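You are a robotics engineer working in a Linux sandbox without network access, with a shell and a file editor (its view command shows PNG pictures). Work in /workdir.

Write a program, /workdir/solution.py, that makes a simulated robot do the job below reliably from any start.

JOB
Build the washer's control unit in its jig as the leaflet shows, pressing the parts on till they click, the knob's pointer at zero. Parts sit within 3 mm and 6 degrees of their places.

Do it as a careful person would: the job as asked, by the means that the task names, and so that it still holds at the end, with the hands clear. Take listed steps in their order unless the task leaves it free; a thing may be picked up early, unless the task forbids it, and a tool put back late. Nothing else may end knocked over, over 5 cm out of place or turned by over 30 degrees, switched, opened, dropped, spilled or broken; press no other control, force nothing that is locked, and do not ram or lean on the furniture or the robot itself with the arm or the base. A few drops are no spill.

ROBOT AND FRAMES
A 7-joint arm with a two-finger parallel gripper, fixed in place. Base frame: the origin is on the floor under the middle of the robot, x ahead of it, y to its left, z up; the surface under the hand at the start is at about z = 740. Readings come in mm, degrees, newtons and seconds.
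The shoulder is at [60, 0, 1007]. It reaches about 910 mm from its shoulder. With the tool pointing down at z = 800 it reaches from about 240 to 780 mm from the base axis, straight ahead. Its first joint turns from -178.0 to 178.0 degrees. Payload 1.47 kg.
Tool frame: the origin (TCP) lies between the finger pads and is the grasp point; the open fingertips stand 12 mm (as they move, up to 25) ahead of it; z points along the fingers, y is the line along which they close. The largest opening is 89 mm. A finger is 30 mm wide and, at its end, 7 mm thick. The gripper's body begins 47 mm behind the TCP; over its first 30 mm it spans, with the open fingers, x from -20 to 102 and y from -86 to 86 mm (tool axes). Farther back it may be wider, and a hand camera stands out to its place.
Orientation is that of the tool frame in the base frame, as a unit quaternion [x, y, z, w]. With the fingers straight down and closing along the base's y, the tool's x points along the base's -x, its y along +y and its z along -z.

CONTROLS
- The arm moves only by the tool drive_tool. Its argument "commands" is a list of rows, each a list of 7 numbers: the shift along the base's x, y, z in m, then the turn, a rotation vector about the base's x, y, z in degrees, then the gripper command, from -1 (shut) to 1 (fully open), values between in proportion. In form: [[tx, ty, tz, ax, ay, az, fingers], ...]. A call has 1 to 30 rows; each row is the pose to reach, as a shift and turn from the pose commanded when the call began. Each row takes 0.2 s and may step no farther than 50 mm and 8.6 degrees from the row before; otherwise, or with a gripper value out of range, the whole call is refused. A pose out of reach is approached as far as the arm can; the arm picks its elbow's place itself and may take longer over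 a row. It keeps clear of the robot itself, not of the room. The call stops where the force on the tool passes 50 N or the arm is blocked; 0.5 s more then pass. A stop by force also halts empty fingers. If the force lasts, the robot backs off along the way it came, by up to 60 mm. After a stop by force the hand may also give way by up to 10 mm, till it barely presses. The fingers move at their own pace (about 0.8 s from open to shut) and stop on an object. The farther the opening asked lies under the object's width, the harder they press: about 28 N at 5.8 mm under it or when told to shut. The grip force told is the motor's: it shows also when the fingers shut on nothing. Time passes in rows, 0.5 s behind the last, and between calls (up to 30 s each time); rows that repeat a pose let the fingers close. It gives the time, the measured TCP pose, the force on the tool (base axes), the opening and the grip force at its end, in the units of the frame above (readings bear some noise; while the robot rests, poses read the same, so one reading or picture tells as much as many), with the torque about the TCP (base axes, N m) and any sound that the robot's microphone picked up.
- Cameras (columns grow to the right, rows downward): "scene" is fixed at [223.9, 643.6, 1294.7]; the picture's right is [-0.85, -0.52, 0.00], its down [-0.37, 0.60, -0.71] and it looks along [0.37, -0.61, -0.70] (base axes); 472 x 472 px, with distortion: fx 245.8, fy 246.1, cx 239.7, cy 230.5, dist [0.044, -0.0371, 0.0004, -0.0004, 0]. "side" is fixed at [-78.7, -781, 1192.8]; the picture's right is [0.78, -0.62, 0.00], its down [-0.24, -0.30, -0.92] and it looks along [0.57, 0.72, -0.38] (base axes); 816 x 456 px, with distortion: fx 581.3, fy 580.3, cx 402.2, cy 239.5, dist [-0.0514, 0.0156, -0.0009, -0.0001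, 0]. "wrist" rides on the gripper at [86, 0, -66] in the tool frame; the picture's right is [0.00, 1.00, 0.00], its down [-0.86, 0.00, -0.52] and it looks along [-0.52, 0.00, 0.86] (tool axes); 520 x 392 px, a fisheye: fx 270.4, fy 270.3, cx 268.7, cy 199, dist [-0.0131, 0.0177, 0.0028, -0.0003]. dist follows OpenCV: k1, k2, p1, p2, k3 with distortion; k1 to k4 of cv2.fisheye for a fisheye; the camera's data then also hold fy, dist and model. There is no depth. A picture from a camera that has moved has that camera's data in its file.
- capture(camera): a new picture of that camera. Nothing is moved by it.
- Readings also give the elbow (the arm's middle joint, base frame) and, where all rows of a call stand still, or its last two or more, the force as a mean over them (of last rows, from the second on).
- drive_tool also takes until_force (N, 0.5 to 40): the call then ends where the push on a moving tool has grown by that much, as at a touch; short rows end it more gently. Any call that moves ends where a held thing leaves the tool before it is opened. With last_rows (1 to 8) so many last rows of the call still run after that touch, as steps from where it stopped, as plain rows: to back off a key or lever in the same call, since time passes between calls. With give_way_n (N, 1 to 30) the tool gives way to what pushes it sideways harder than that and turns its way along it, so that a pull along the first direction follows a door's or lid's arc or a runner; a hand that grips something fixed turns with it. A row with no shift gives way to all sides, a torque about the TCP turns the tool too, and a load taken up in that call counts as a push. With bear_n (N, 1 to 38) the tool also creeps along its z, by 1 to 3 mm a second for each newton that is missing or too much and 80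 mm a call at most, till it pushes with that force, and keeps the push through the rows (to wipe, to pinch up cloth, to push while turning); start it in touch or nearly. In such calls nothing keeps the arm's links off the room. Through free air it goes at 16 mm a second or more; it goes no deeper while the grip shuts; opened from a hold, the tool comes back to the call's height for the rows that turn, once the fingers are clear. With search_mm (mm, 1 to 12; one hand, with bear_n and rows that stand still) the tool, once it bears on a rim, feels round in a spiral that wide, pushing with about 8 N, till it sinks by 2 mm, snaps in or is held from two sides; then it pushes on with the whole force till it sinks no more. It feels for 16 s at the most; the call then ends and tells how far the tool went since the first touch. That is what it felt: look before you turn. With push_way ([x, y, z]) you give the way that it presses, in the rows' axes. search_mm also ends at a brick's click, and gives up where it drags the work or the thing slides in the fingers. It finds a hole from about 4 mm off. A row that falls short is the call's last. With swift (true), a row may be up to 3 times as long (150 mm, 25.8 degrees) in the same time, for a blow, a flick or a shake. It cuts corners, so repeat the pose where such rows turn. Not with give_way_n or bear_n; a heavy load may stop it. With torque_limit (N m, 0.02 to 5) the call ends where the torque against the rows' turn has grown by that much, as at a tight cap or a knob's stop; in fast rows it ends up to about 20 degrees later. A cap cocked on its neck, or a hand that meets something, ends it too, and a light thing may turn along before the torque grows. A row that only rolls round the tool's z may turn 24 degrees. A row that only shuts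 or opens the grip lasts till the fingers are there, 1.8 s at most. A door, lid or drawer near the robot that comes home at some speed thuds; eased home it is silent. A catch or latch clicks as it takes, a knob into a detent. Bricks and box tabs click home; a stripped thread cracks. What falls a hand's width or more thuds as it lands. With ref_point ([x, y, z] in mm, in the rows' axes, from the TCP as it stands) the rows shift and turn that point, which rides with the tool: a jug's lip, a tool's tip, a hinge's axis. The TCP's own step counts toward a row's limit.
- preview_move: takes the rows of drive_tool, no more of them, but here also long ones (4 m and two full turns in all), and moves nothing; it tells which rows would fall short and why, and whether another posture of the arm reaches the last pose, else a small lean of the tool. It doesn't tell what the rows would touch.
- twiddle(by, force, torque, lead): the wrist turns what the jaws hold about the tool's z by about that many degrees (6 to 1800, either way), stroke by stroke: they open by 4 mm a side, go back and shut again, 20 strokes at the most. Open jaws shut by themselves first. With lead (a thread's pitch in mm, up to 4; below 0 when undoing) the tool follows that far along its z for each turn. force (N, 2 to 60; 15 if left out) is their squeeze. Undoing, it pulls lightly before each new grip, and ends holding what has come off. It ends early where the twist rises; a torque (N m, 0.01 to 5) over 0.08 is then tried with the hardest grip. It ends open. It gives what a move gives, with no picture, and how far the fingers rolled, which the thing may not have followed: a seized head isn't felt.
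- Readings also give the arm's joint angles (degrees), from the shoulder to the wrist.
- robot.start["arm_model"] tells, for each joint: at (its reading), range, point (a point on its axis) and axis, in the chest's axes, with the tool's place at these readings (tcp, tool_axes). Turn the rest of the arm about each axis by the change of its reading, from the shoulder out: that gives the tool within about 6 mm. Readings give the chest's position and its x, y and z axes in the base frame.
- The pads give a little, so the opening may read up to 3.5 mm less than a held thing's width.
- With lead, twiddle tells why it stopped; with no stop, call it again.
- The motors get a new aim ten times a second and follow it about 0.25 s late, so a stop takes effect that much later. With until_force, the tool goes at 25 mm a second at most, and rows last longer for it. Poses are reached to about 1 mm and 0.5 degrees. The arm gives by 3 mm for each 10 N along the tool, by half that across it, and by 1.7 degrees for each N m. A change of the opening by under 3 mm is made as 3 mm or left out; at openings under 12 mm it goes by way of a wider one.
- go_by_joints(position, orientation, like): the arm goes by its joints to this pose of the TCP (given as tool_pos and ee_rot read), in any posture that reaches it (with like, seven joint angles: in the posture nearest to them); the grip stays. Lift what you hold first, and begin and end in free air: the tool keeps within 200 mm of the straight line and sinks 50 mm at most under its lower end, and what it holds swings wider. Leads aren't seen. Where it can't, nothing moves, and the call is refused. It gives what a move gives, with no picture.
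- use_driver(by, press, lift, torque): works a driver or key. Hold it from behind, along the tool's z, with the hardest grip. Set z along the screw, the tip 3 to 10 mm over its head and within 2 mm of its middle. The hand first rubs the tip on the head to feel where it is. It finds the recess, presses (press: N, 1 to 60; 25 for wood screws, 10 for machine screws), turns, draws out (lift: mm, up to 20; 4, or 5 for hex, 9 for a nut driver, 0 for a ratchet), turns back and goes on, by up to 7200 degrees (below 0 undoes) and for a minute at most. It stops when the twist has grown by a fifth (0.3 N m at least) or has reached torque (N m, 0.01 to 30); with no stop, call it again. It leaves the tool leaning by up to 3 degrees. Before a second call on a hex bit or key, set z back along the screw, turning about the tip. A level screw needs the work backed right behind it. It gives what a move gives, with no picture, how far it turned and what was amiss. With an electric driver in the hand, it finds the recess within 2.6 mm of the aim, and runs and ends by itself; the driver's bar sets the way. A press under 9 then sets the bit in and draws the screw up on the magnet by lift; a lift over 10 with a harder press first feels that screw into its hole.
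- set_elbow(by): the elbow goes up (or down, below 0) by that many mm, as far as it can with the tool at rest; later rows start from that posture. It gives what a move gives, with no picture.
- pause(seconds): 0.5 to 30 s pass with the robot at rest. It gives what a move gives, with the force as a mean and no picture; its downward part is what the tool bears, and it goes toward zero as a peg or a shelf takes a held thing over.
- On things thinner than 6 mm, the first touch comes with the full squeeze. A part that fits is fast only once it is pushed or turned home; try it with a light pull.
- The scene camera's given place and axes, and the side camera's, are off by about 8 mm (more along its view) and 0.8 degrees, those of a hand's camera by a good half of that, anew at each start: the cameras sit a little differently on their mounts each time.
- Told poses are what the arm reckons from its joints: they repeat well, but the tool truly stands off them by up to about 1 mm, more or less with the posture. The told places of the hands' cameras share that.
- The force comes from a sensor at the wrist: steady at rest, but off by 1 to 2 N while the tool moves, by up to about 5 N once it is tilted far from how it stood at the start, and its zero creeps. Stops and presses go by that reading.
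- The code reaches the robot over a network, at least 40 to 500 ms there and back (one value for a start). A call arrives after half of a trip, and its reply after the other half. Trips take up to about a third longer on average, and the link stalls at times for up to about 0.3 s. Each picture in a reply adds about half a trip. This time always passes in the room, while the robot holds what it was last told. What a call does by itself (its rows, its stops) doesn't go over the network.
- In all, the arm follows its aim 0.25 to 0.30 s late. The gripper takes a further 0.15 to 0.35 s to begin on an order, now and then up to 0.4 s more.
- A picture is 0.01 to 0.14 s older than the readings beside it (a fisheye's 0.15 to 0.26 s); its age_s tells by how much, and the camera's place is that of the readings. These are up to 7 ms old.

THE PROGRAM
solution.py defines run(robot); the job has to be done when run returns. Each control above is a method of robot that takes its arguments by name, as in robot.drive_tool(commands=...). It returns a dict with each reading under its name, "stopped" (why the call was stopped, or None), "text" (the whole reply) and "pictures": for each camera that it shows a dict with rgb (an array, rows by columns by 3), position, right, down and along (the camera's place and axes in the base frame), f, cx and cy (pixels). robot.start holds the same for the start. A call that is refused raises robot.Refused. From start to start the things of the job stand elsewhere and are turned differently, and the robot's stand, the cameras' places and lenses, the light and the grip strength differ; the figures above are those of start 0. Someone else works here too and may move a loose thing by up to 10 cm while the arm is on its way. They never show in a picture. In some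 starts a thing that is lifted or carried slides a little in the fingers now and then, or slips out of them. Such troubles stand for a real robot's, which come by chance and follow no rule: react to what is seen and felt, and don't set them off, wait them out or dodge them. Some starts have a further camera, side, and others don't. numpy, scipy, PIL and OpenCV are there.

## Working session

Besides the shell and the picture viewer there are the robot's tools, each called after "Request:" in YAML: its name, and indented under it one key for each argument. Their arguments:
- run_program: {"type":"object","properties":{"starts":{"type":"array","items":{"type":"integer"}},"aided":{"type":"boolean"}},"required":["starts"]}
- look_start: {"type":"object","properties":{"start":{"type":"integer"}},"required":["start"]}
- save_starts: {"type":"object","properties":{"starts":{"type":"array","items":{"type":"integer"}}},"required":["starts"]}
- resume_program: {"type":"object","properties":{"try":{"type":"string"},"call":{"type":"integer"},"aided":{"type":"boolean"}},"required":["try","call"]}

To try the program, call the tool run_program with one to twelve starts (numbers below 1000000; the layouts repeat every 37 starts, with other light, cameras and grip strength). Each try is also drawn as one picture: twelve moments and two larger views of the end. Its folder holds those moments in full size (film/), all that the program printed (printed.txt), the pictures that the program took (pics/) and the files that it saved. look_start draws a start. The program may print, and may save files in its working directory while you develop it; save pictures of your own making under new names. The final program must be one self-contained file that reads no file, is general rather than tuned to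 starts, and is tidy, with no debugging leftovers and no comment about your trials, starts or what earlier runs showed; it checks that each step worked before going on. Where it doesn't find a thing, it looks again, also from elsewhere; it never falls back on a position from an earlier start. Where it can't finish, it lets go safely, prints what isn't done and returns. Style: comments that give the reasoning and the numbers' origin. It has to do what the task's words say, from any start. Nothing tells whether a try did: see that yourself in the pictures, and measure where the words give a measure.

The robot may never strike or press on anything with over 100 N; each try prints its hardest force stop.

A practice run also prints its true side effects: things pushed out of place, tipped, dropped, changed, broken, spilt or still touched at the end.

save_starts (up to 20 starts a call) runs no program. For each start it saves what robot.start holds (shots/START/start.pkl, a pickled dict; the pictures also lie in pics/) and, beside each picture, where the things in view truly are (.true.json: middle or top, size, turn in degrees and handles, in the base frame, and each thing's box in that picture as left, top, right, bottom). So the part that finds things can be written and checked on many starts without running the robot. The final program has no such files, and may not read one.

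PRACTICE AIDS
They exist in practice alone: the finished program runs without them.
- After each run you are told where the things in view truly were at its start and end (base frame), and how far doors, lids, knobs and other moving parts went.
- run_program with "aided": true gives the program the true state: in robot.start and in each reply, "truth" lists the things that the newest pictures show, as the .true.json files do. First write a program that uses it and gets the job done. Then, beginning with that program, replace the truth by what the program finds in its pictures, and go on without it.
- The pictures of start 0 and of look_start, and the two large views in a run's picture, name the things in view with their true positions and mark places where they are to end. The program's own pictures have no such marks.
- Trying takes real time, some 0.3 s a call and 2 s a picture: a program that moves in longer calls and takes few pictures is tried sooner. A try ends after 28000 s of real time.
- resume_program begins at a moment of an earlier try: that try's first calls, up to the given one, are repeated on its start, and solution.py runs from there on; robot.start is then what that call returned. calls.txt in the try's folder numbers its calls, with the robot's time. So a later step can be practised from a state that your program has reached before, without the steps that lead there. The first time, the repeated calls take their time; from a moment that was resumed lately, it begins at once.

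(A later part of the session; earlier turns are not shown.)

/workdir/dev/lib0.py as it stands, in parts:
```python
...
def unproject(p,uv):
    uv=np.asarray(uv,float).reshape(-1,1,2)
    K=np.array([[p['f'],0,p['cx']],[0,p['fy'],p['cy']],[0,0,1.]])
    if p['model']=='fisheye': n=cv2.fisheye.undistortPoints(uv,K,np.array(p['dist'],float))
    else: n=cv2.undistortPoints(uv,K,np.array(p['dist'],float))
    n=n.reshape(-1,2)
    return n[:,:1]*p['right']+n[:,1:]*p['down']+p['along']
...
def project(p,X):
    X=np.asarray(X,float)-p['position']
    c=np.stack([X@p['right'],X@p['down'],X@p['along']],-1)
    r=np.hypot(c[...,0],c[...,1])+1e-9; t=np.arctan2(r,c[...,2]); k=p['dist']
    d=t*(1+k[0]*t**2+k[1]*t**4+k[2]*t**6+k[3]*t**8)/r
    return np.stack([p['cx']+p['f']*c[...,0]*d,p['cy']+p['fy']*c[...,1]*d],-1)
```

View /workdir/tmp/a.png

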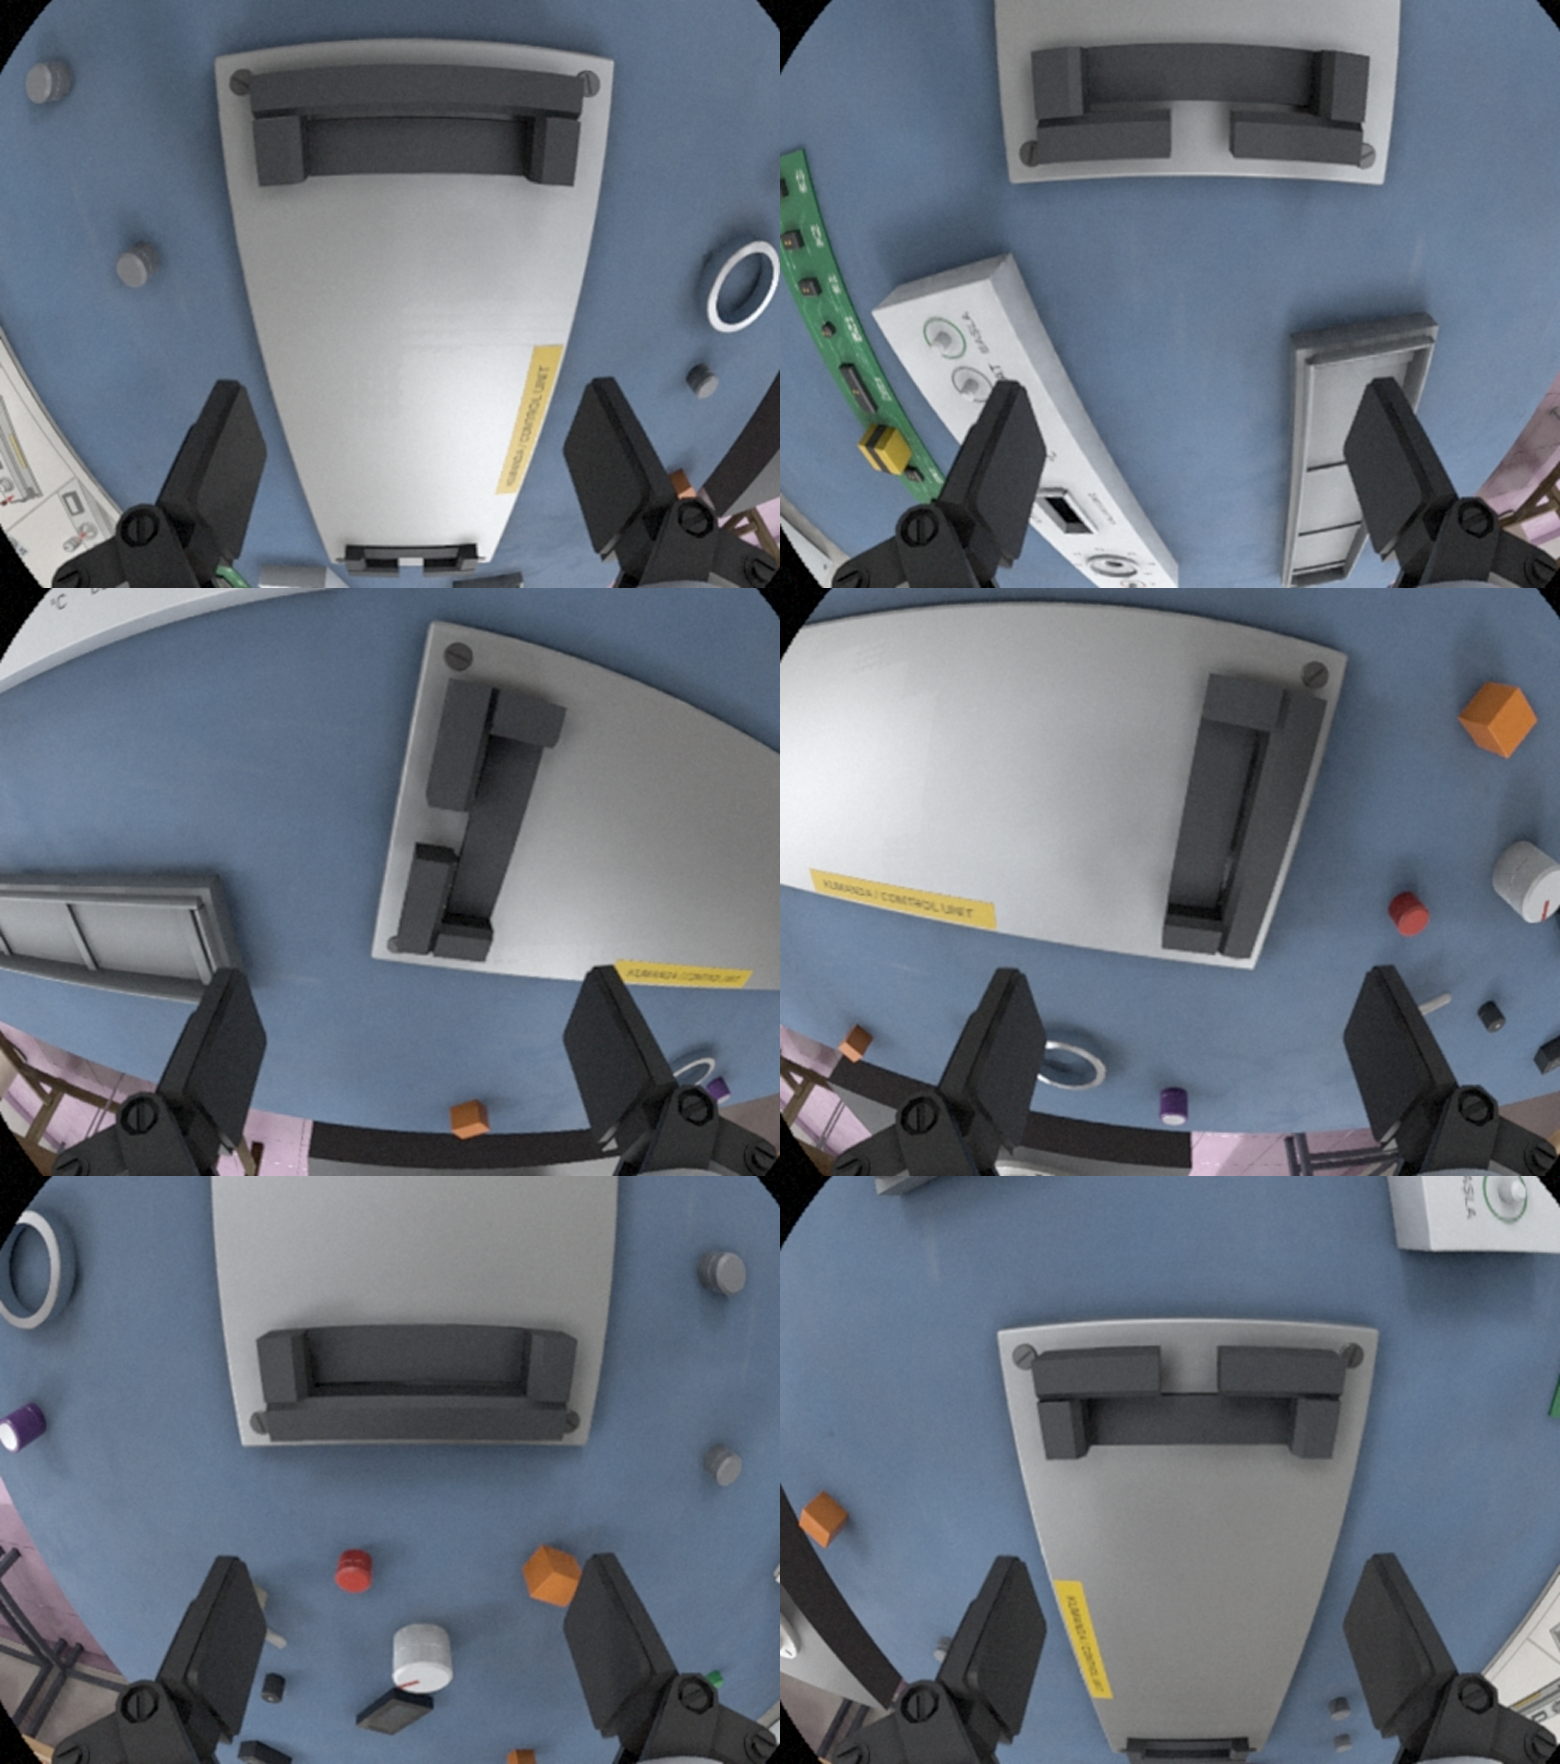

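View /workdir/tmp/b.png

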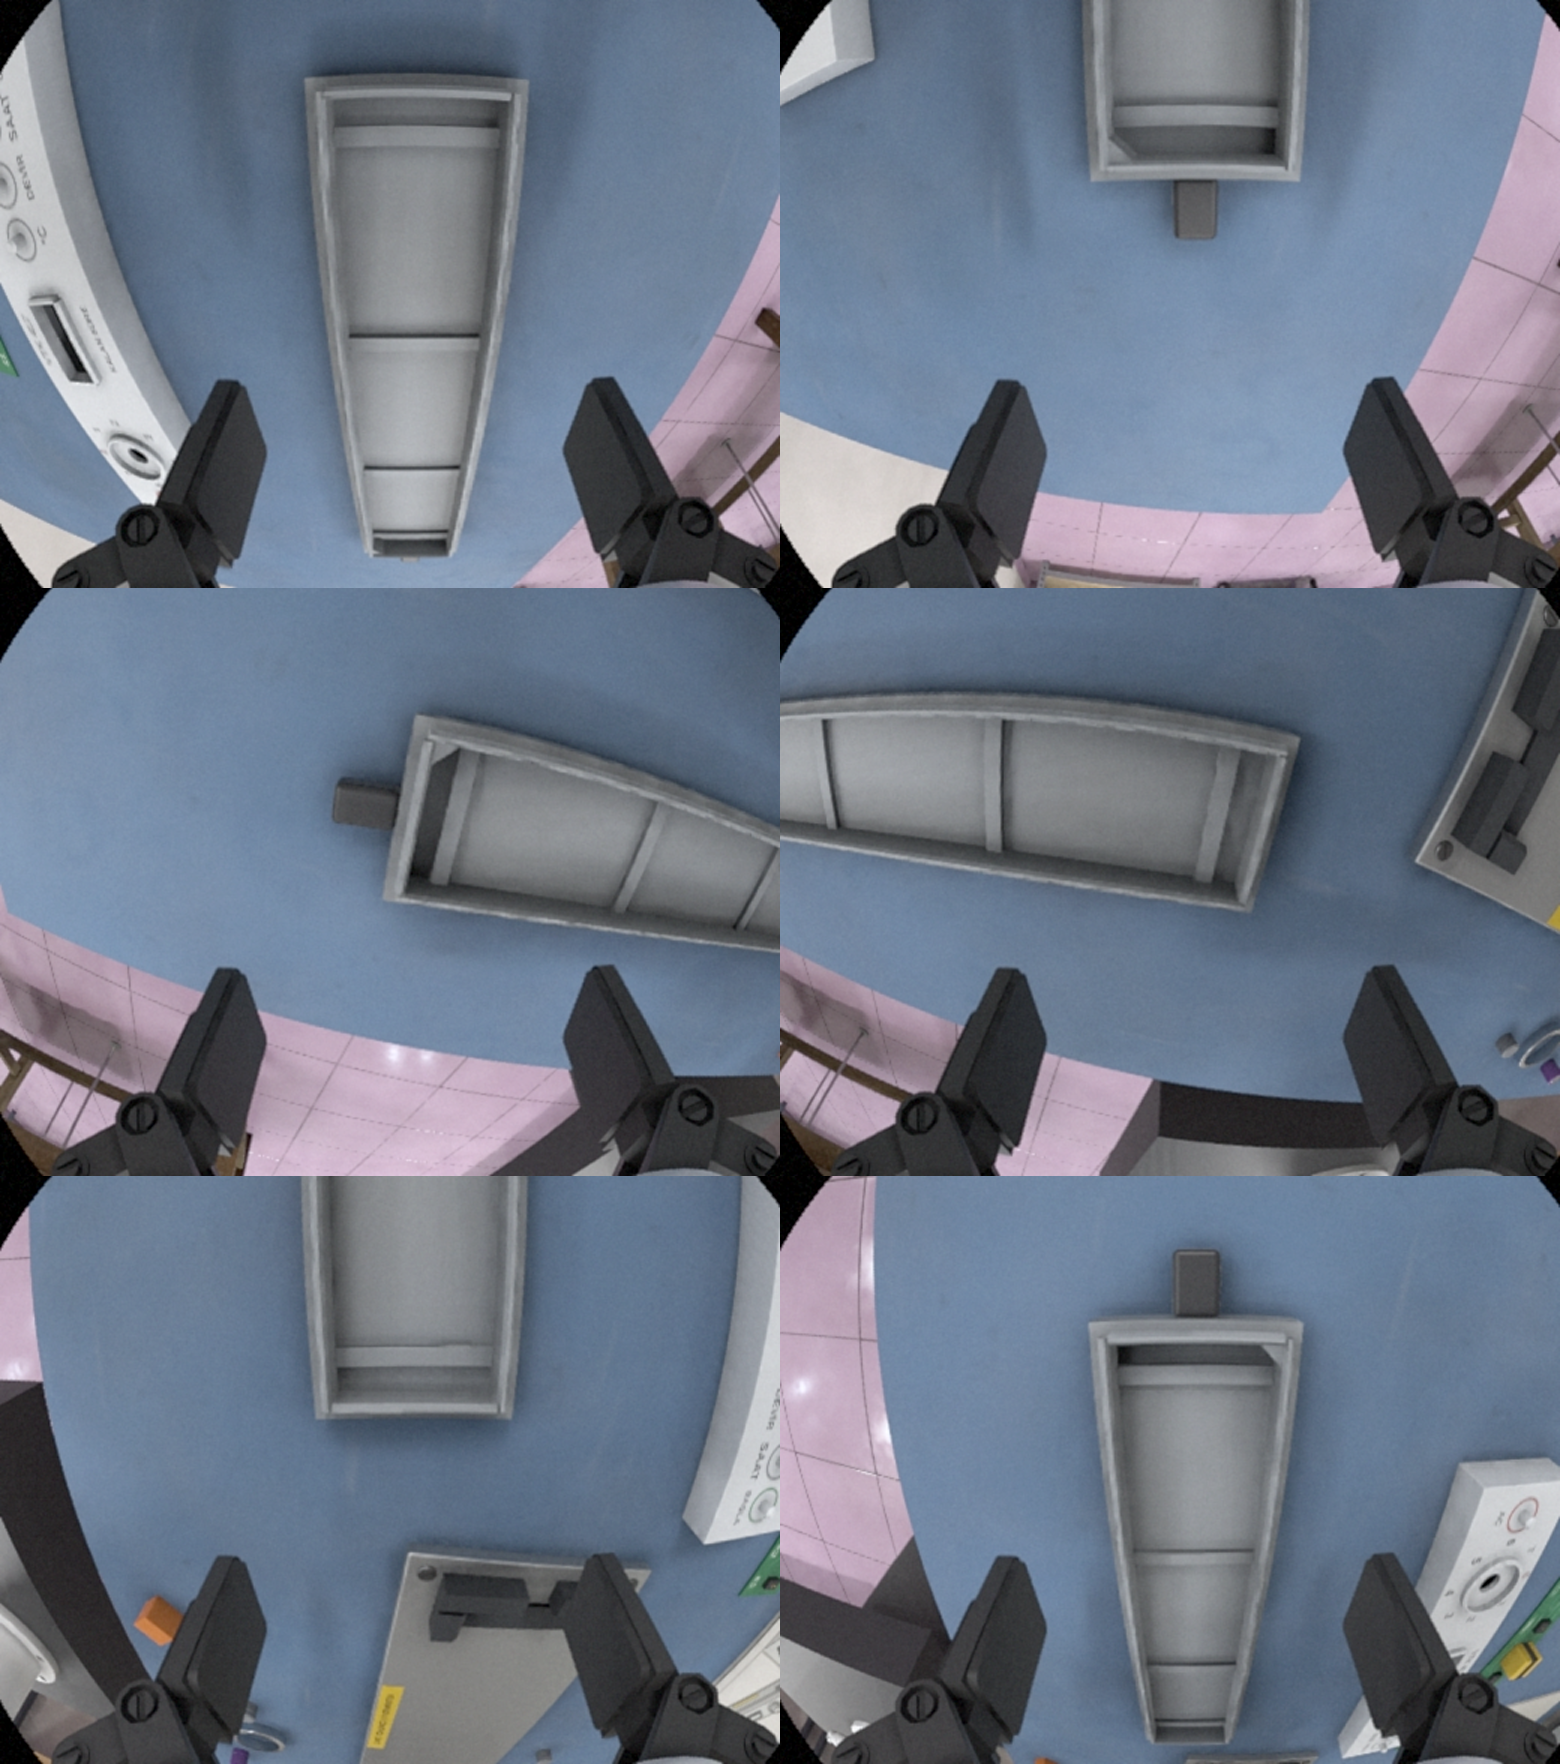

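View /workdir/tmp/c.png

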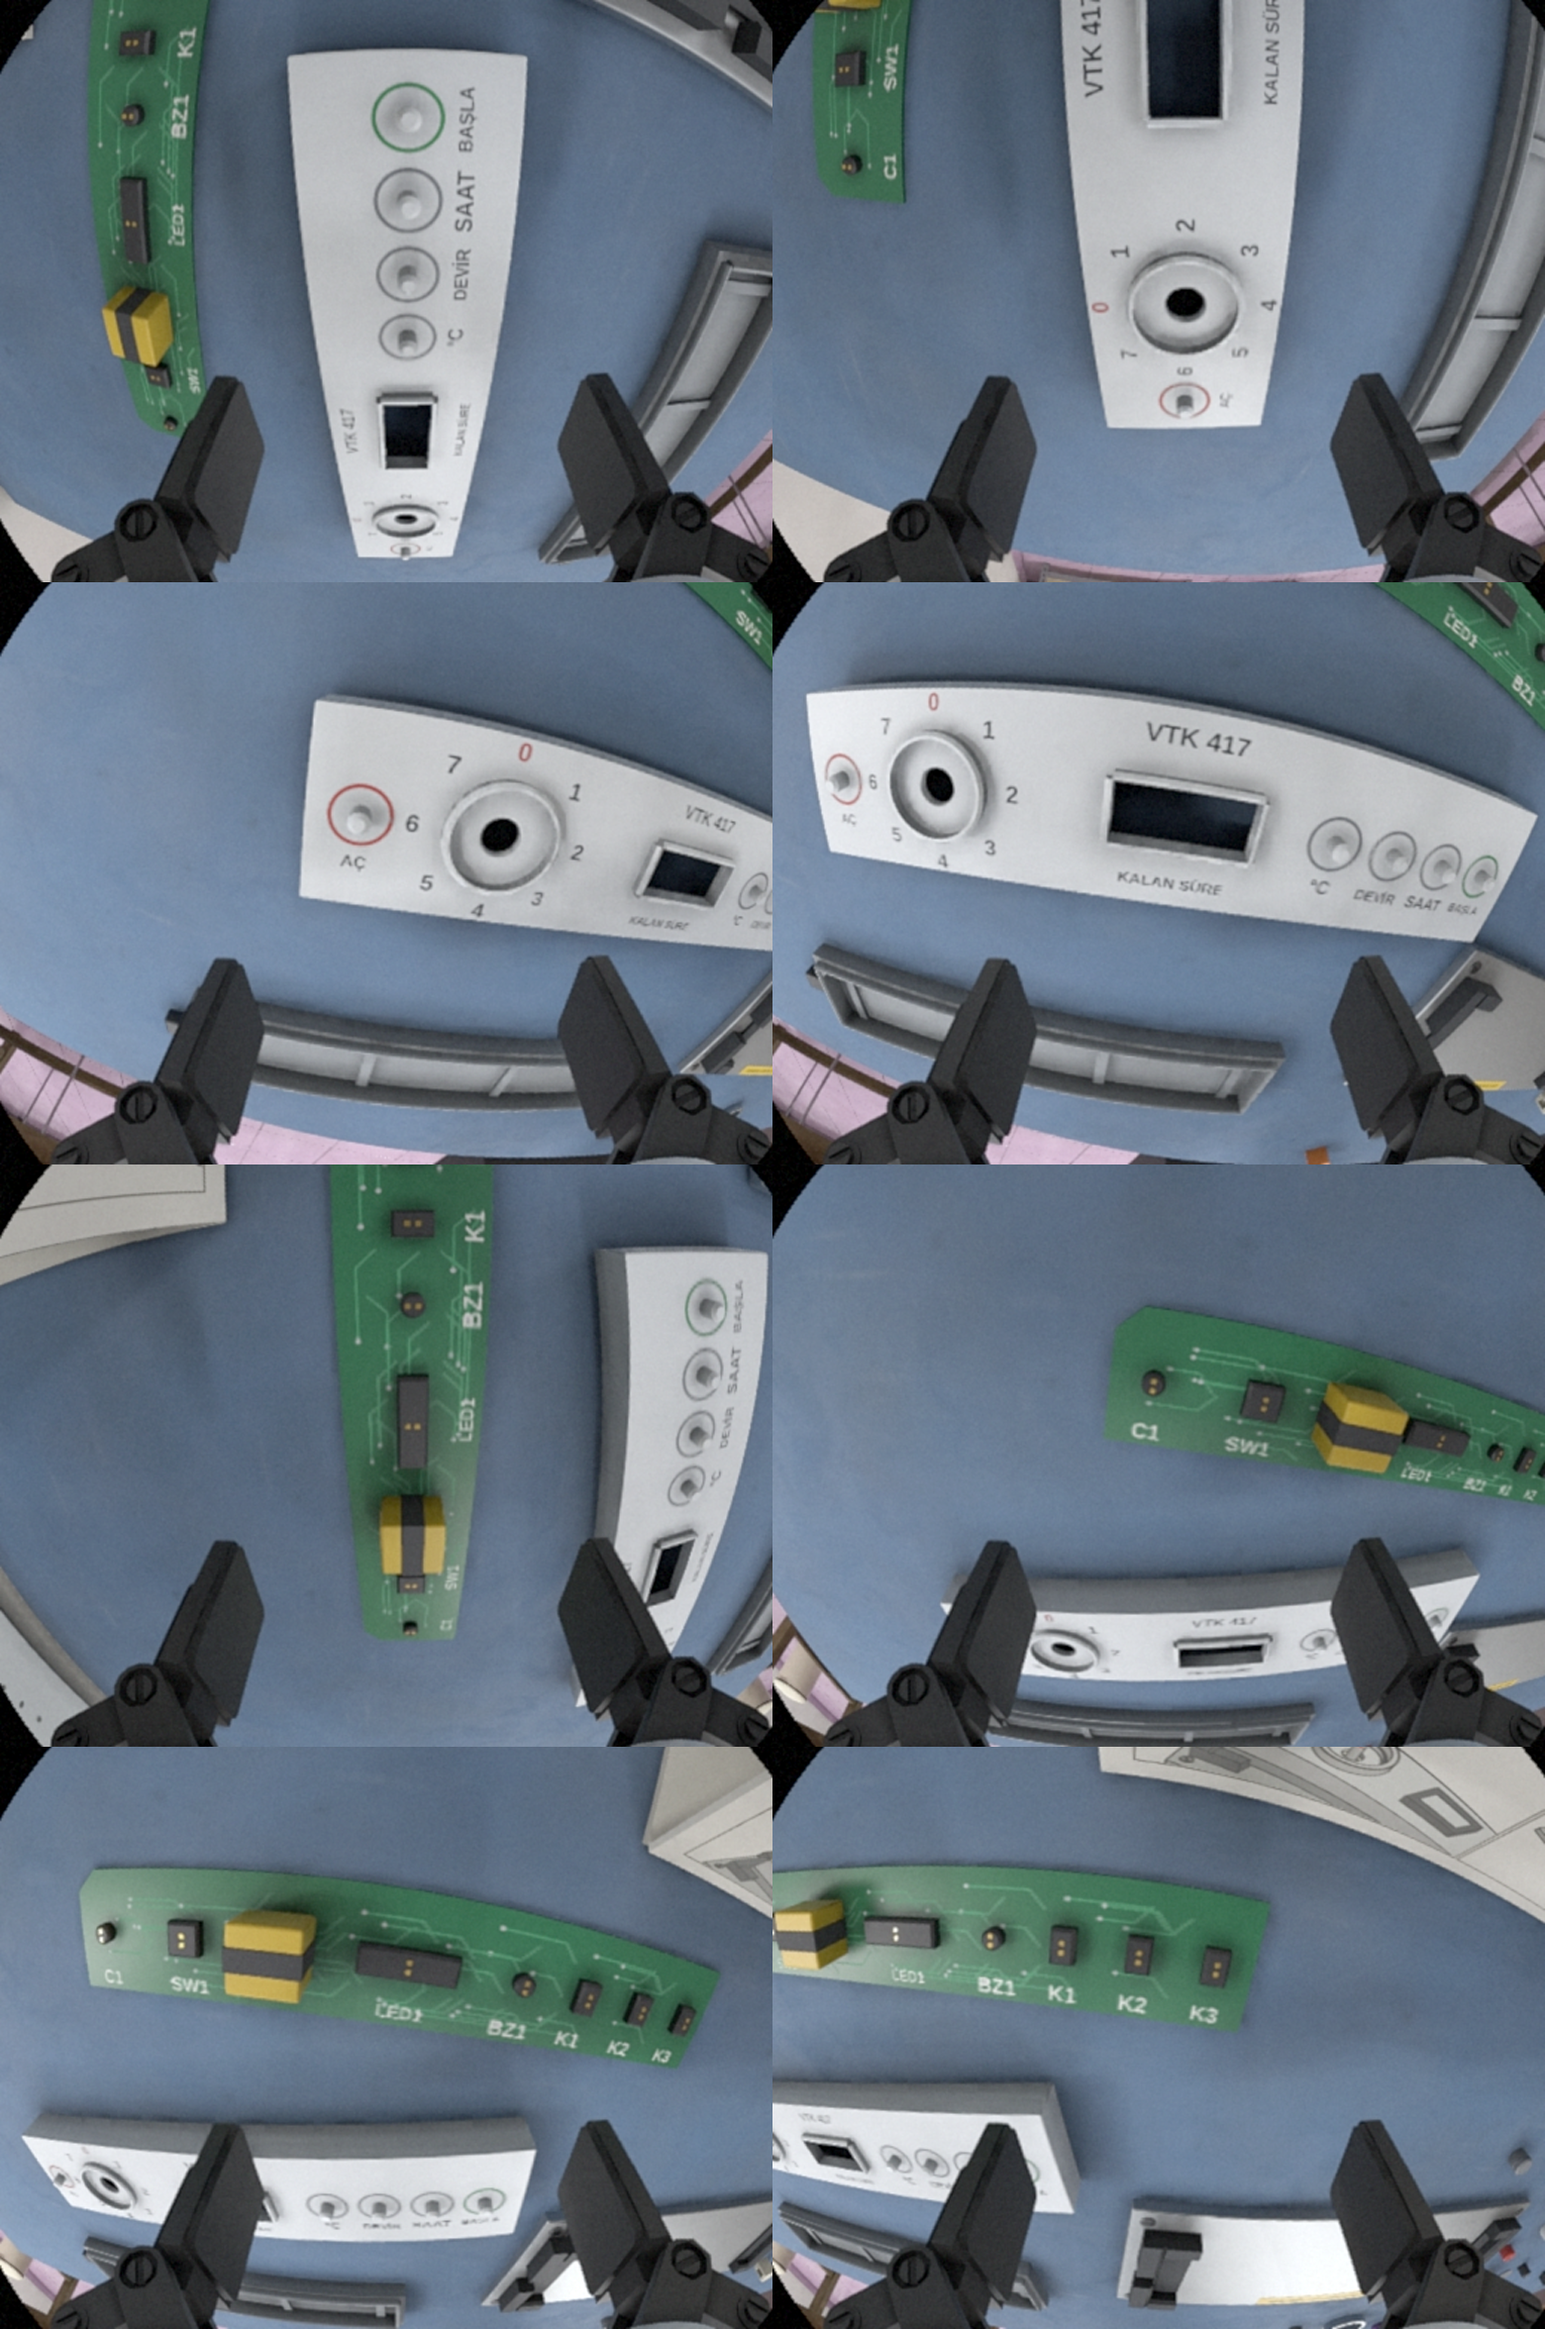

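```bash
cd /workdir; cat > dev/ba.py <<'E'
import sys; sys.path.insert(0,'dev')
from lib0 import *
import glob
from scipy.optimize import least_squares
def ortho(p,c,z,half,res,ang=0,interp=cv2.INTER_LINEAR):
    hx,hy=half
    u,v=np.meshgrid(np.arange(-hx,hx+1e-6,res),np.arange(hy,-hy-1e-6,-res))
    ca,sa=np.cos(np.radians(ang)),np.sin(np.radians(ang))
    X=np.stack([c[0]+ca*u-sa*v,c[1]+sa*u+ca*v,u*0+z],-1)
    uv=project(p,X).astype(np.float32)
    return cv2.remap(np.ascontiguousarray(p['rgb'][:,:,::-1]),uv[...,0],uv[...,1],interp),X,uv
def corr(p,x):
    M=np.stack([p['right'],p['down'],p['along']],1)
    q=dict(p); q['position']=p['position']+M@x[:3]
    N=M@Rot.from_rotvec(np.radians(x[3:6])).as_matrix()
    q['right'],q['down'],q['along']=N.T
    if len(x)>6:
        q['f']=p['f']+x[6]; q['fy']=p['fy']+x[6]; q['cx']=p['cx']+x[7]; q['cy']=p['cy']+x[8]; q['dist']=p['dist']+[x[9]/100,0,0,0]
    return q
if __name__=='__main__':
    names=[f'{n}_{k}' for n in ('fas','brd','jig','hou') for k in range(11)]
    P=[pickle.load(open(f'runs/006_start0/{n}.pkl','rb'))['pic'] for n in names]
    sift=cv2.SIFT_create(contrastThreshold=.02)
    F=[]
    for n,p in zip(names,P):
        c=p['position']+p['along']*50
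        z={'fas':762,'brd':742,'jig':746,'hou':750}[n[:3]]
        im,X,uv=ortho(p,c,z,(120,120),.3)
        m=((uv[...,1]<245)&(uv[...,1]>8)&(np.hypot(uv[...,0]-p['cx'],uv[...,1]-p['cy'])<235)).astype(np.uint8)
        kp,d=sift.detectAndCompute(cv2.cvtColor(im,cv2.COLOR_BGR2GRAY),m)
        kp_ok=[i for i,k in enumerate(kp) if k.size<14]
        xy=np.array([kp[i].pt for i in kp_ok])-0.25
        W=np.c_[c[0]-120+xy[:,0]*.3,c[1]+120-xy[:,1]*.3,np.full(len(xy),z)]
        F.append((project(p,W),W,d[kp_ok],np.array([kp[i].angle for i in kp_ok])))
    Ms=[]
    for i in range(len(P)):
        for j in range(i):
            if np.linalg.norm(P[i]['position']-P[j]['position'])>230: continue
            D=np.linalg.norm(F[i][1][:,None,:2]-F[j][1][None,:,:2],axis=2)
            S=np.sqrt(np.maximum((F[i][2]**2).sum(1)[:,None]+(F[j][2]**2).sum(1)[None]-2*F[i][2]@F[j][2].T,0))
            S[(D>22)|(np.abs((F[i][3][:,None]-F[j][3][None]+180)%360-180)>20)]=999
            o=np.argsort(S,1)
            for a in range(len(S)):
                if S[a,o[a,0]]<190 and S[a,o[a,0]]<.7*S[a,o[a,1]]: Ms.append((i,j,*F[i][0][a],*F[j][0][o[a,0]]))
    Ms=np.array(Ms); print(len(Ms)); I,J=Ms[:,0].astype(int),Ms[:,1].astype(int)
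    def res(x,full=False,dp=None):
        Q=[corr(p,x) for p in P]
        if dp is not None:
            for q,d in zip(Q,dp): q['position']=q['position']+d
        da=np.zeros((len(Ms),3)); db=da.copy()
        for k,q in enumerate(Q):
            if (I==k).any(): da[I==k]=unproject(q,Ms[I==k,2:4])
            if (J==k).any(): db[J==k]=unproject(q,Ms[J==k,4:6])
        O=np.array([q['position'] for q in Q]); n=np.cross(da,db); nn=np.linalg.norm(n,axis=1); n/=nn[:,None]
        b=O[J]-O[I]
        r=(b*n).sum(1)
        if full:
            t=(np.cross(b,db)*n).sum(1)/nn
            return r,O[I]+t[:,None]*da
        return r
    pri=np.array([4,4,4,.5,.5,.5,2,2,2,1])
    for n in (6,10):
        x=np.zeros(n)
        for fs in (3,1,.3): x=least_squares(lambda x:np.r_[res(x),x/pri[:n]*.3],x,loss='cauchy',f_scale=fs).x
        r,W=res(x,True); print(x.round(2),np.percentile(np.abs(r),[25,50,75,90]))
        ok=np.abs(r)<.4
        for nm,(x0,x1,y0,y1) in {'fas':(470,580,220,480),'brd':(605,660,160,415),'lab':(390,420,0,110)}.items():
            s=ok&(W[:,0]>x0)&(W[:,0]<x1)&(W[:,1]>y0)&(W[:,1]<y1)
            print(nm,s.sum(),np.percentile(W[s,2],[10,25,50,75,90]).round(2))
        np.save(f'tmp/x{n}.npy',x)
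    for i in range(0,22):
        for j in range(i):
            s=(I==i)&(J==j)&(np.abs(r)<1.5)
            if s.sum()>40: print(names[i],names[j],s.sum(),np.median(r[s]).round(2),np.median(np.abs(r[s]-np.median(r[s]))).round(2),end=' | ')
E
python3 dev/ba.py
```

```text
4638
[-3.58  6.88 -2.96  0.43  0.07  0.14] [0.08893647 0.21490399 0.44646285 1.56258271]
fas 890 [770.1  770.37 770.72 771.14 771.5 ]
brd 2257 [752.28 752.7  753.   753.25 753.74]
lab 82 [757.54 758.85 759.3  759.68 759.89]
[-3.57  6.7  -3.24  0.39  0.21  0.16  1.44  0.68  0.41 -0.02] [0.09008794 0.20731229 0.44687913 1.57924772]
fas 896 [769.48 769.8  770.21 770.68 771.02]
brd 2261 [751.72 752.13 752.42 752.66 753.12]
lab 82 [757.13 758.15 758.73 759.06 759.27]
fas_5 fas_1 51 0.28 0.09 | fas_5 fas_2 65 0.54 0.08 | fas_6 fas_0 69 0.39 0.05 | fas_6 fas_5 44 -0.14 0.11 | fas_7 fas_0 136 -0.02 0.06 | fas_7 fas_6 55 0.16 0.07 | fas_8 fas_0 44 -0.05 0.07 | fas_8 fas_1 72 -0.13 0.06 | fas_8 fas_2 41 0.08 0.07 | fas_8 fas_5 53 0.51 0.06 | fas_9 fas_1 76 -0.17 0.1 | fas_9 fas_2 55 -0.35 0.09 | fas_9 fas_5 57 -0.06 0.05 | fas_9 fas_8 42 -0.08 0.13 | fas_10 fas_4 47 0.25 0.06 | brd_0 fas_7 43 -0.14 0.08 | brd_1 fas_0 58 0.18 0.08 | brd_1 fas_7 51 0.04 0.07 | brd_4 brd_2 44 0.09 0.07 | brd_4 brd_3 44 0.04 0.05 | brd_5 fas_0 46 0.46 0.08 | brd_5 fas_7 54 0.46 0.08 | brd_5 brd_0 49 -0.15 0.09 | brd_5 brd_1 64 0.11 0.06 | brd_6 fas_7 50 0.25 0.18 | brd_6 brd_0 71 0.01 0.1 | brd_6 brd_1 47 0.11 0.08 | brd_6 brd_5 67 -0.01 0.09 | brd_7 brd_0 62 -0.08 0.21 | brd_7 brd_6 43 0.43 0.14 | brd_8 fas_0 50 -0.02 0.05 | brd_8 fas_7 55 0.0 0.09 | brd_8 brd_0 48 -0.34 0.08 | brd_8 brd_1 83 -0.03 0.09 | brd_8 brd_5 77 0.46 0.06 | brd_8 brd_6 69 0.12 0.08 | brd_9 fas_7 46 -0.12 0.07 | brd_9 brd_1 55 -0.12 0.06 | brd_9 brd_5 46 0.29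 0.05 | brd_10 brd_2 45 0.05 0.08 | brd_10 brd_3 41 -0.18 0.06 | brd_10 brd_4 49 0.2 0.09 | 
```

```bash
cd /workdir
cat > dev/meas.py <<'E'
from ba import *
x=np.load('tmp/x6.npy'); x[1]-=11.4*.5189; x[2]+=11.4*.8548
print(x)
def L(n,run='006_start0'): return corr(pickle.load(open(f'runs/{run}/{n}.pkl','rb'))['pic'],x)
def tile(p,c,z,half,res,ang,off=(0,0),step=10):
    ca,sa=np.cos(np.radians(ang)),np.sin(np.radians(ang))
    cc=(c[0]+ca*off[0]-sa*off[1],c[1]+sa*off[0]+ca*off[1])
    im=ortho(p,cc,z,half,res,ang,cv2.INTER_CUBIC)[0]
    im=(255*(im/255.)**.65).astype(np.uint8)
    for u in range(-200,201,step):
        px=int(round((u-off[0]+half[0])/res))
        if 0<=px<im.shape[1]: im[::4,px]=(0,255,255); cv2.putText(im,str(u),(px+1,10),0,.35,(0,0,255),1)
        py=int(round((half[1]-(u-off[1]))/res))
        if 0<=py<im.shape[0]: im[py,::4]=(0,255,255); cv2.putText(im,str(u),(0,py-2),0,.35,(0,0,255),1)
    return im
def mosaic(ns,c,z,half,res,ang):
    acc=0;w=0
    for n in ns:
        p=L(n); im,X,uv=ortho(p,c,z,half,res,ang,cv2.INTER_CUBIC)
        d=np.linalg.norm((X-p['position'])[...,:2],axis=-1)
        m=((uv[...,1]<250)&(uv[...,1]>3)&(np.hypot(uv[...,0]-p['cx'],uv[...,1]-p['cy'])<250))*np.exp(-d/4.)+1e-30
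        acc=acc+im*m[...,None]; w=w+m
    im=(255*(acc/w[...,None]/255)**.65).astype(np.uint8)
    for u in range(-200,201,10):
        px=int(round((u+half[0])/res))
        if 0<=px<im.shape[1]: im[::6,px]=(0,255,255); cv2.putText(im,str(u),(px+1,10),0,.35,(0,0,255),1)
        py=int(round((half[1]-u)/res))
        if 0<=py<im.shape[0]: im[py,::6]=(0,255,255); cv2.putText(im,str(u),(0,py-2),0,.35,(0,0,255),1)
    return im
if __name__=='__main__':
    A=mosaic([f'brd_{k}' for k in range(11)],(633,288),741.6,(145,33),1/6,-90)
    B=mosaic([f'fas_{k}' for k in range(11)],(520,349),759.3,(145,35),1/6,-78)
    C=mosaic([f'hou_{k}' for k in range(11)],(369,383),752,(145,35),1/6,-81)
    cv2.imwrite('tmp/a.png',np.vstack([A,B,C]))
E
cd /workdir && PYTHONPATH=dev python3 dev/meas.py
```

```text
Traceback (most recent call last):
  File "/workdir/dev/meas.py", line 1, in <module>
    from ba import *
  File "/workdir/dev/ba.py", line 2, in <module>
    from lib0 import *
  File "/workdir/dev/lib0.py", line 1, in <module>
    import numpy as np, cv2, pickle, time
ModuleNotFoundError: No module named 'cv2'
```

View /workdir/tmp/a.png

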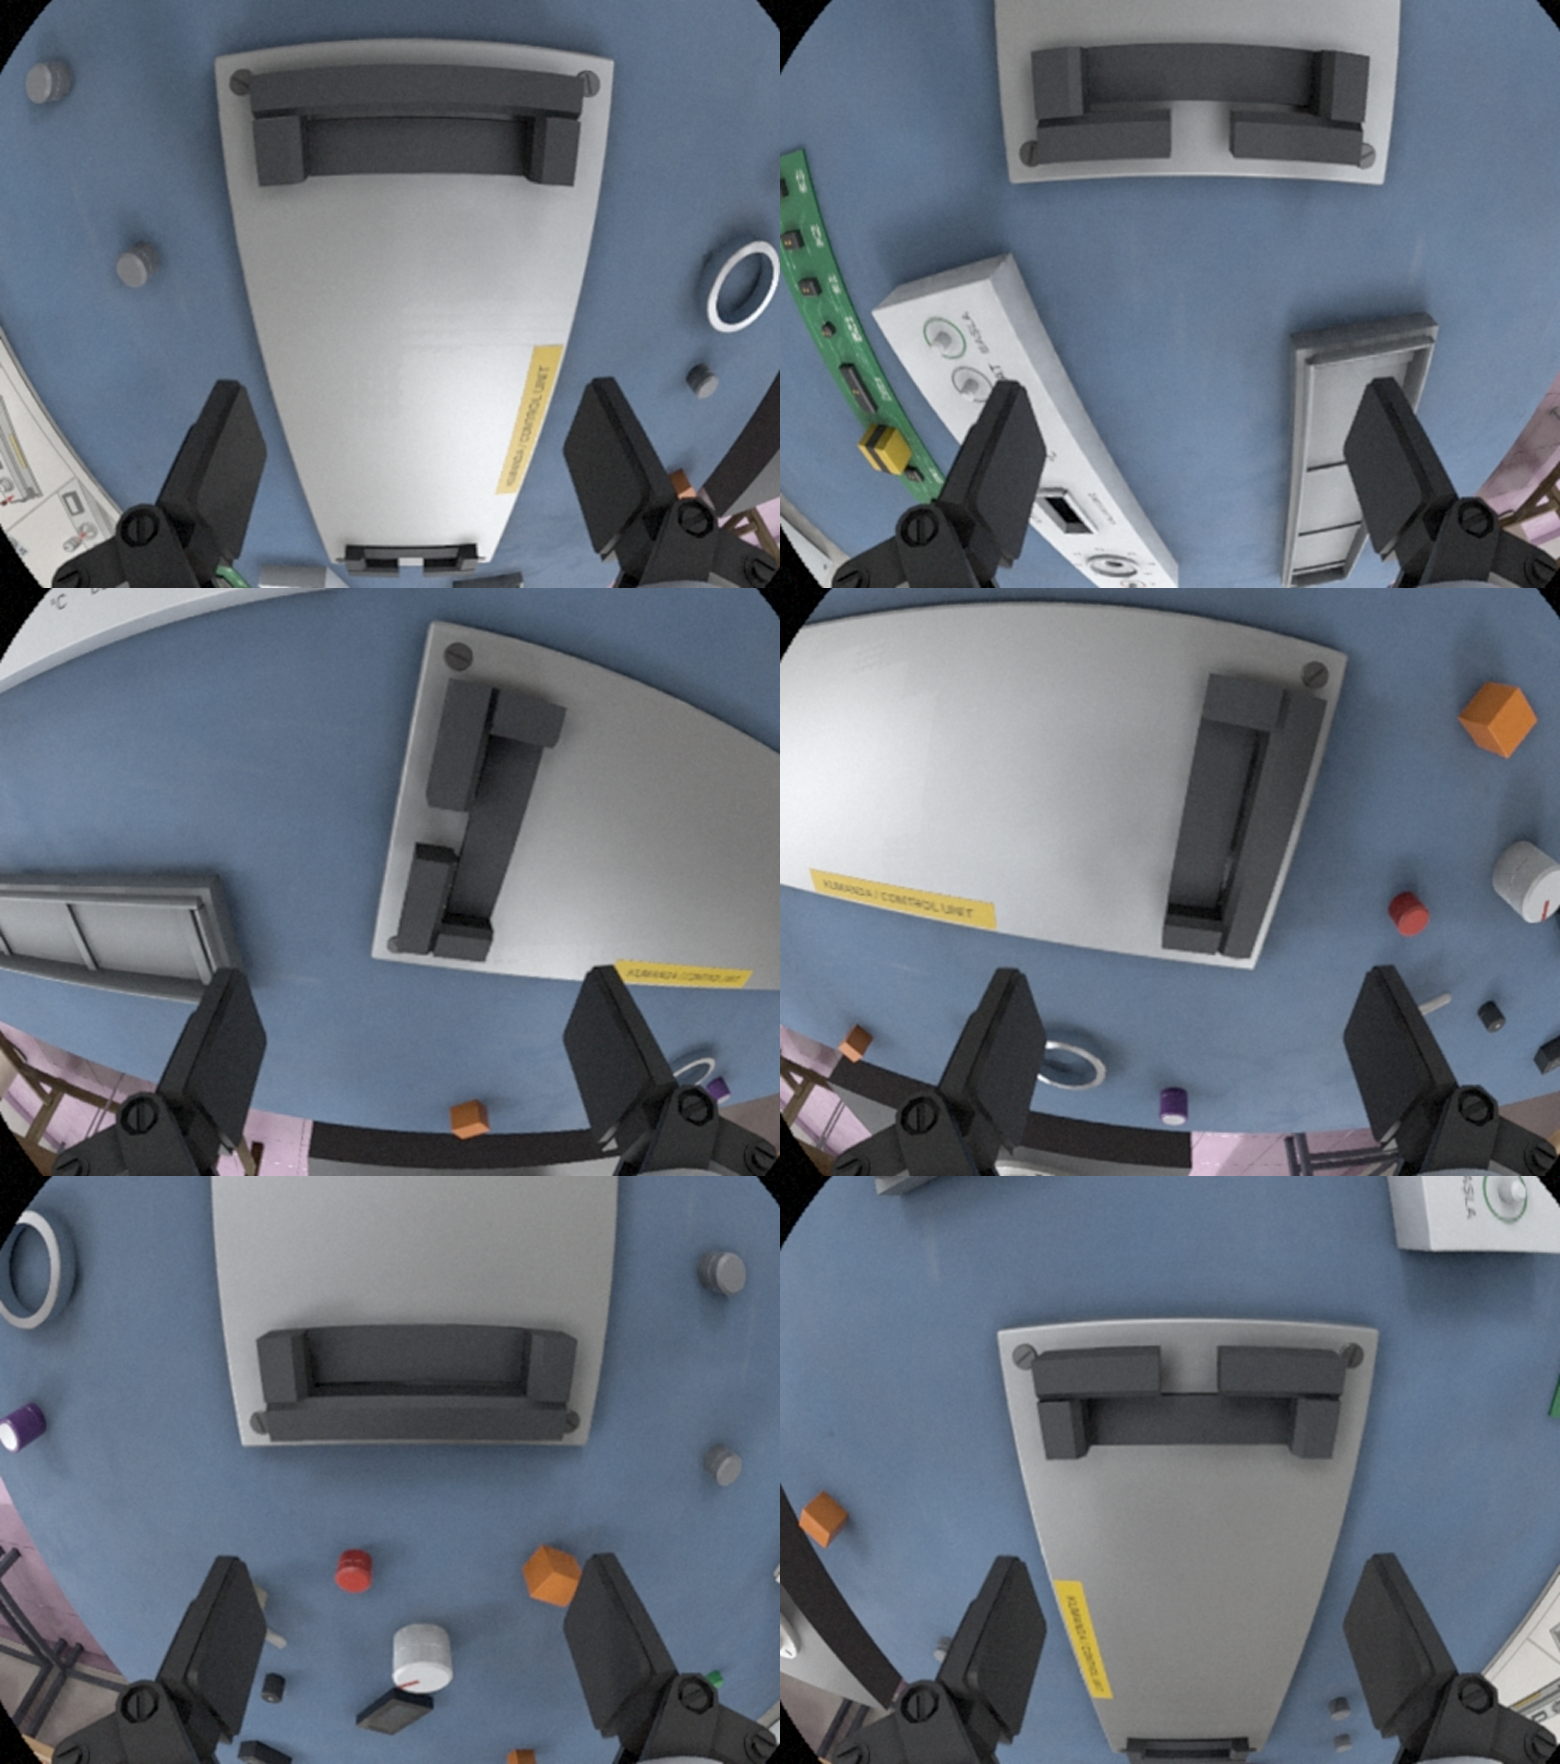

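```bash
cd /workdir && python3 dev/meas.py
```

```text
[-3.58247976  0.96017404  6.78261879  0.43340035  0.06538926  0.14228276]
```

View /workdir/tmp/a.png

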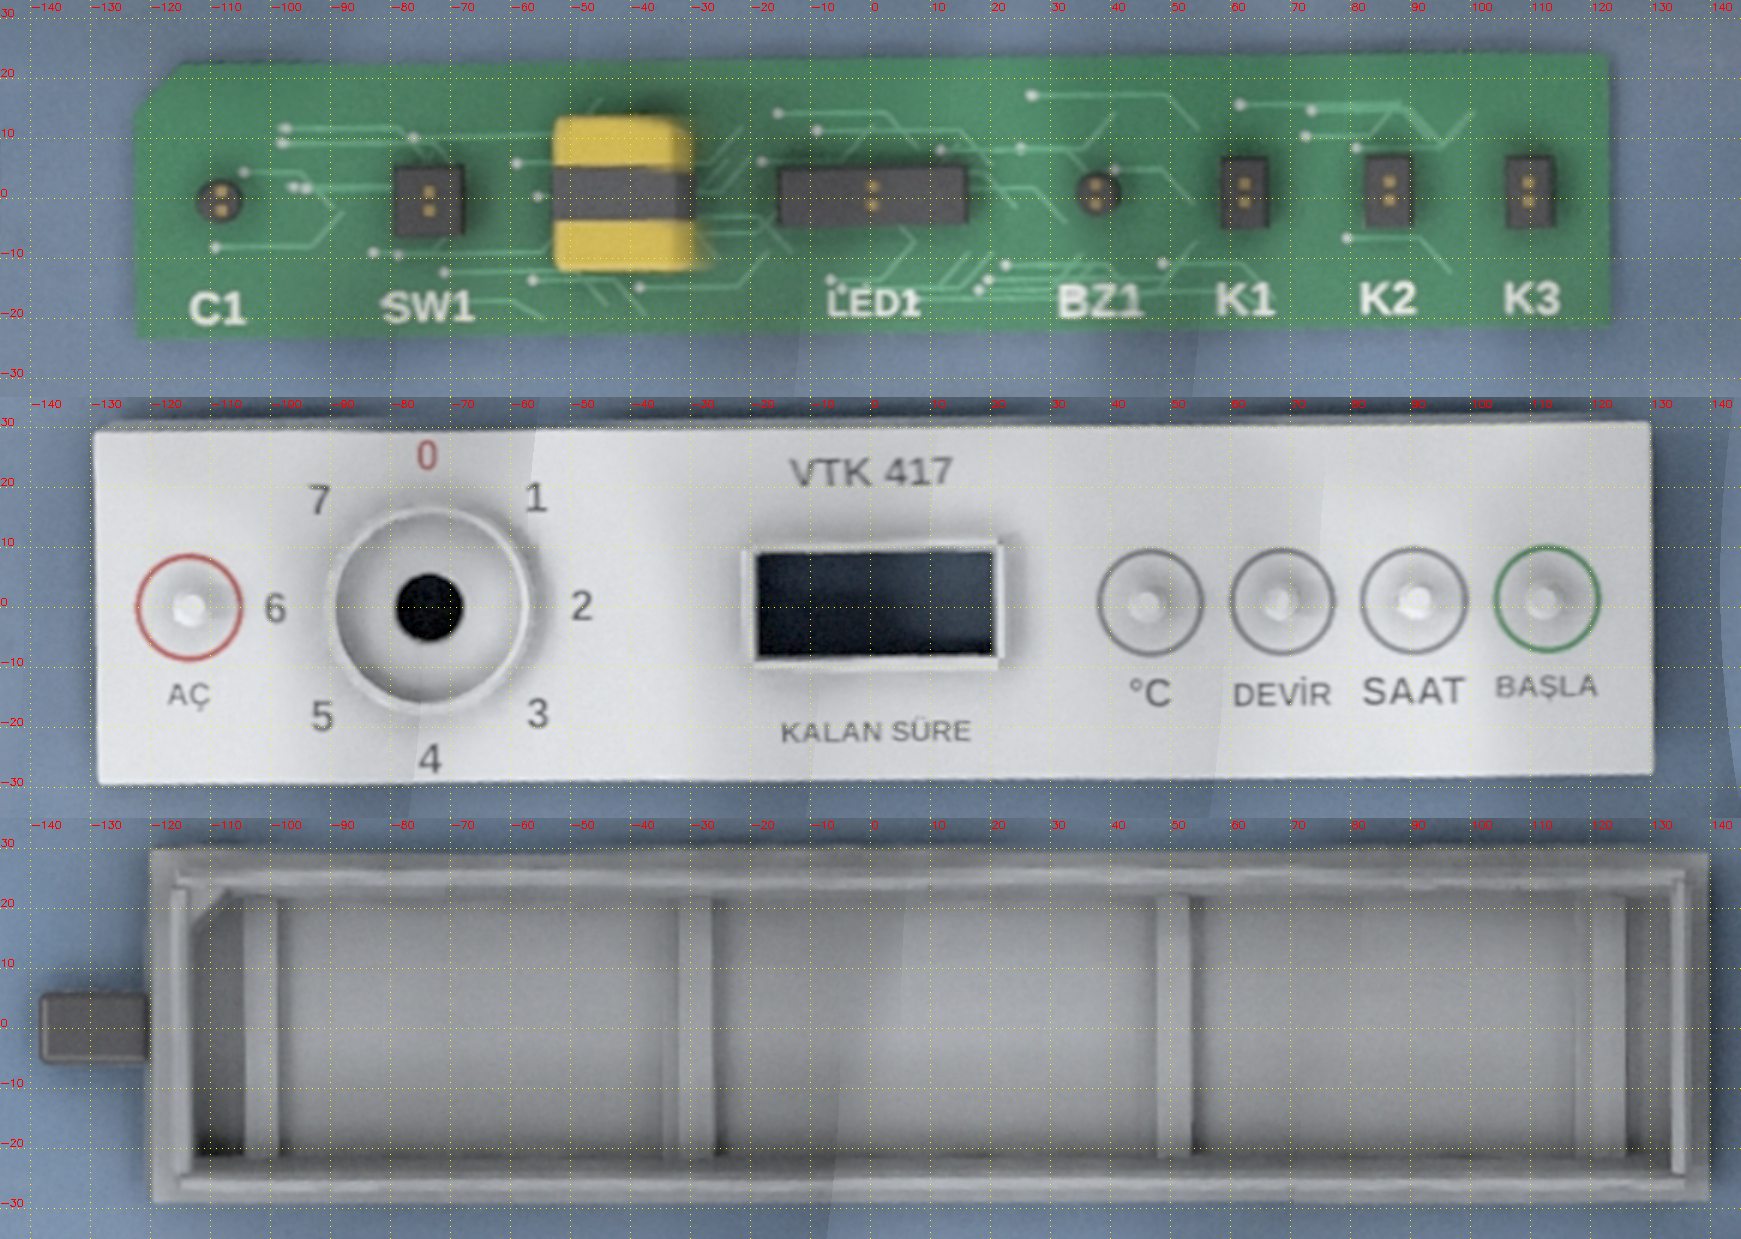

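```bash
cd /workdir && cat > tmp/m2.py <<'E'
import sys; sys.path.insert(0,'dev')
from meas import *
A=mosaic([f'jig_{k}' for k in range(11)],(456,55),748,(175,70),1/5,-90)
cv2.imwrite('tmp/a.png',A)
E
python3 tmp/m2.py
```

```text
[-3.58247976  0.96017404  6.78261879  0.43340035  0.06538926  0.14228276]
```

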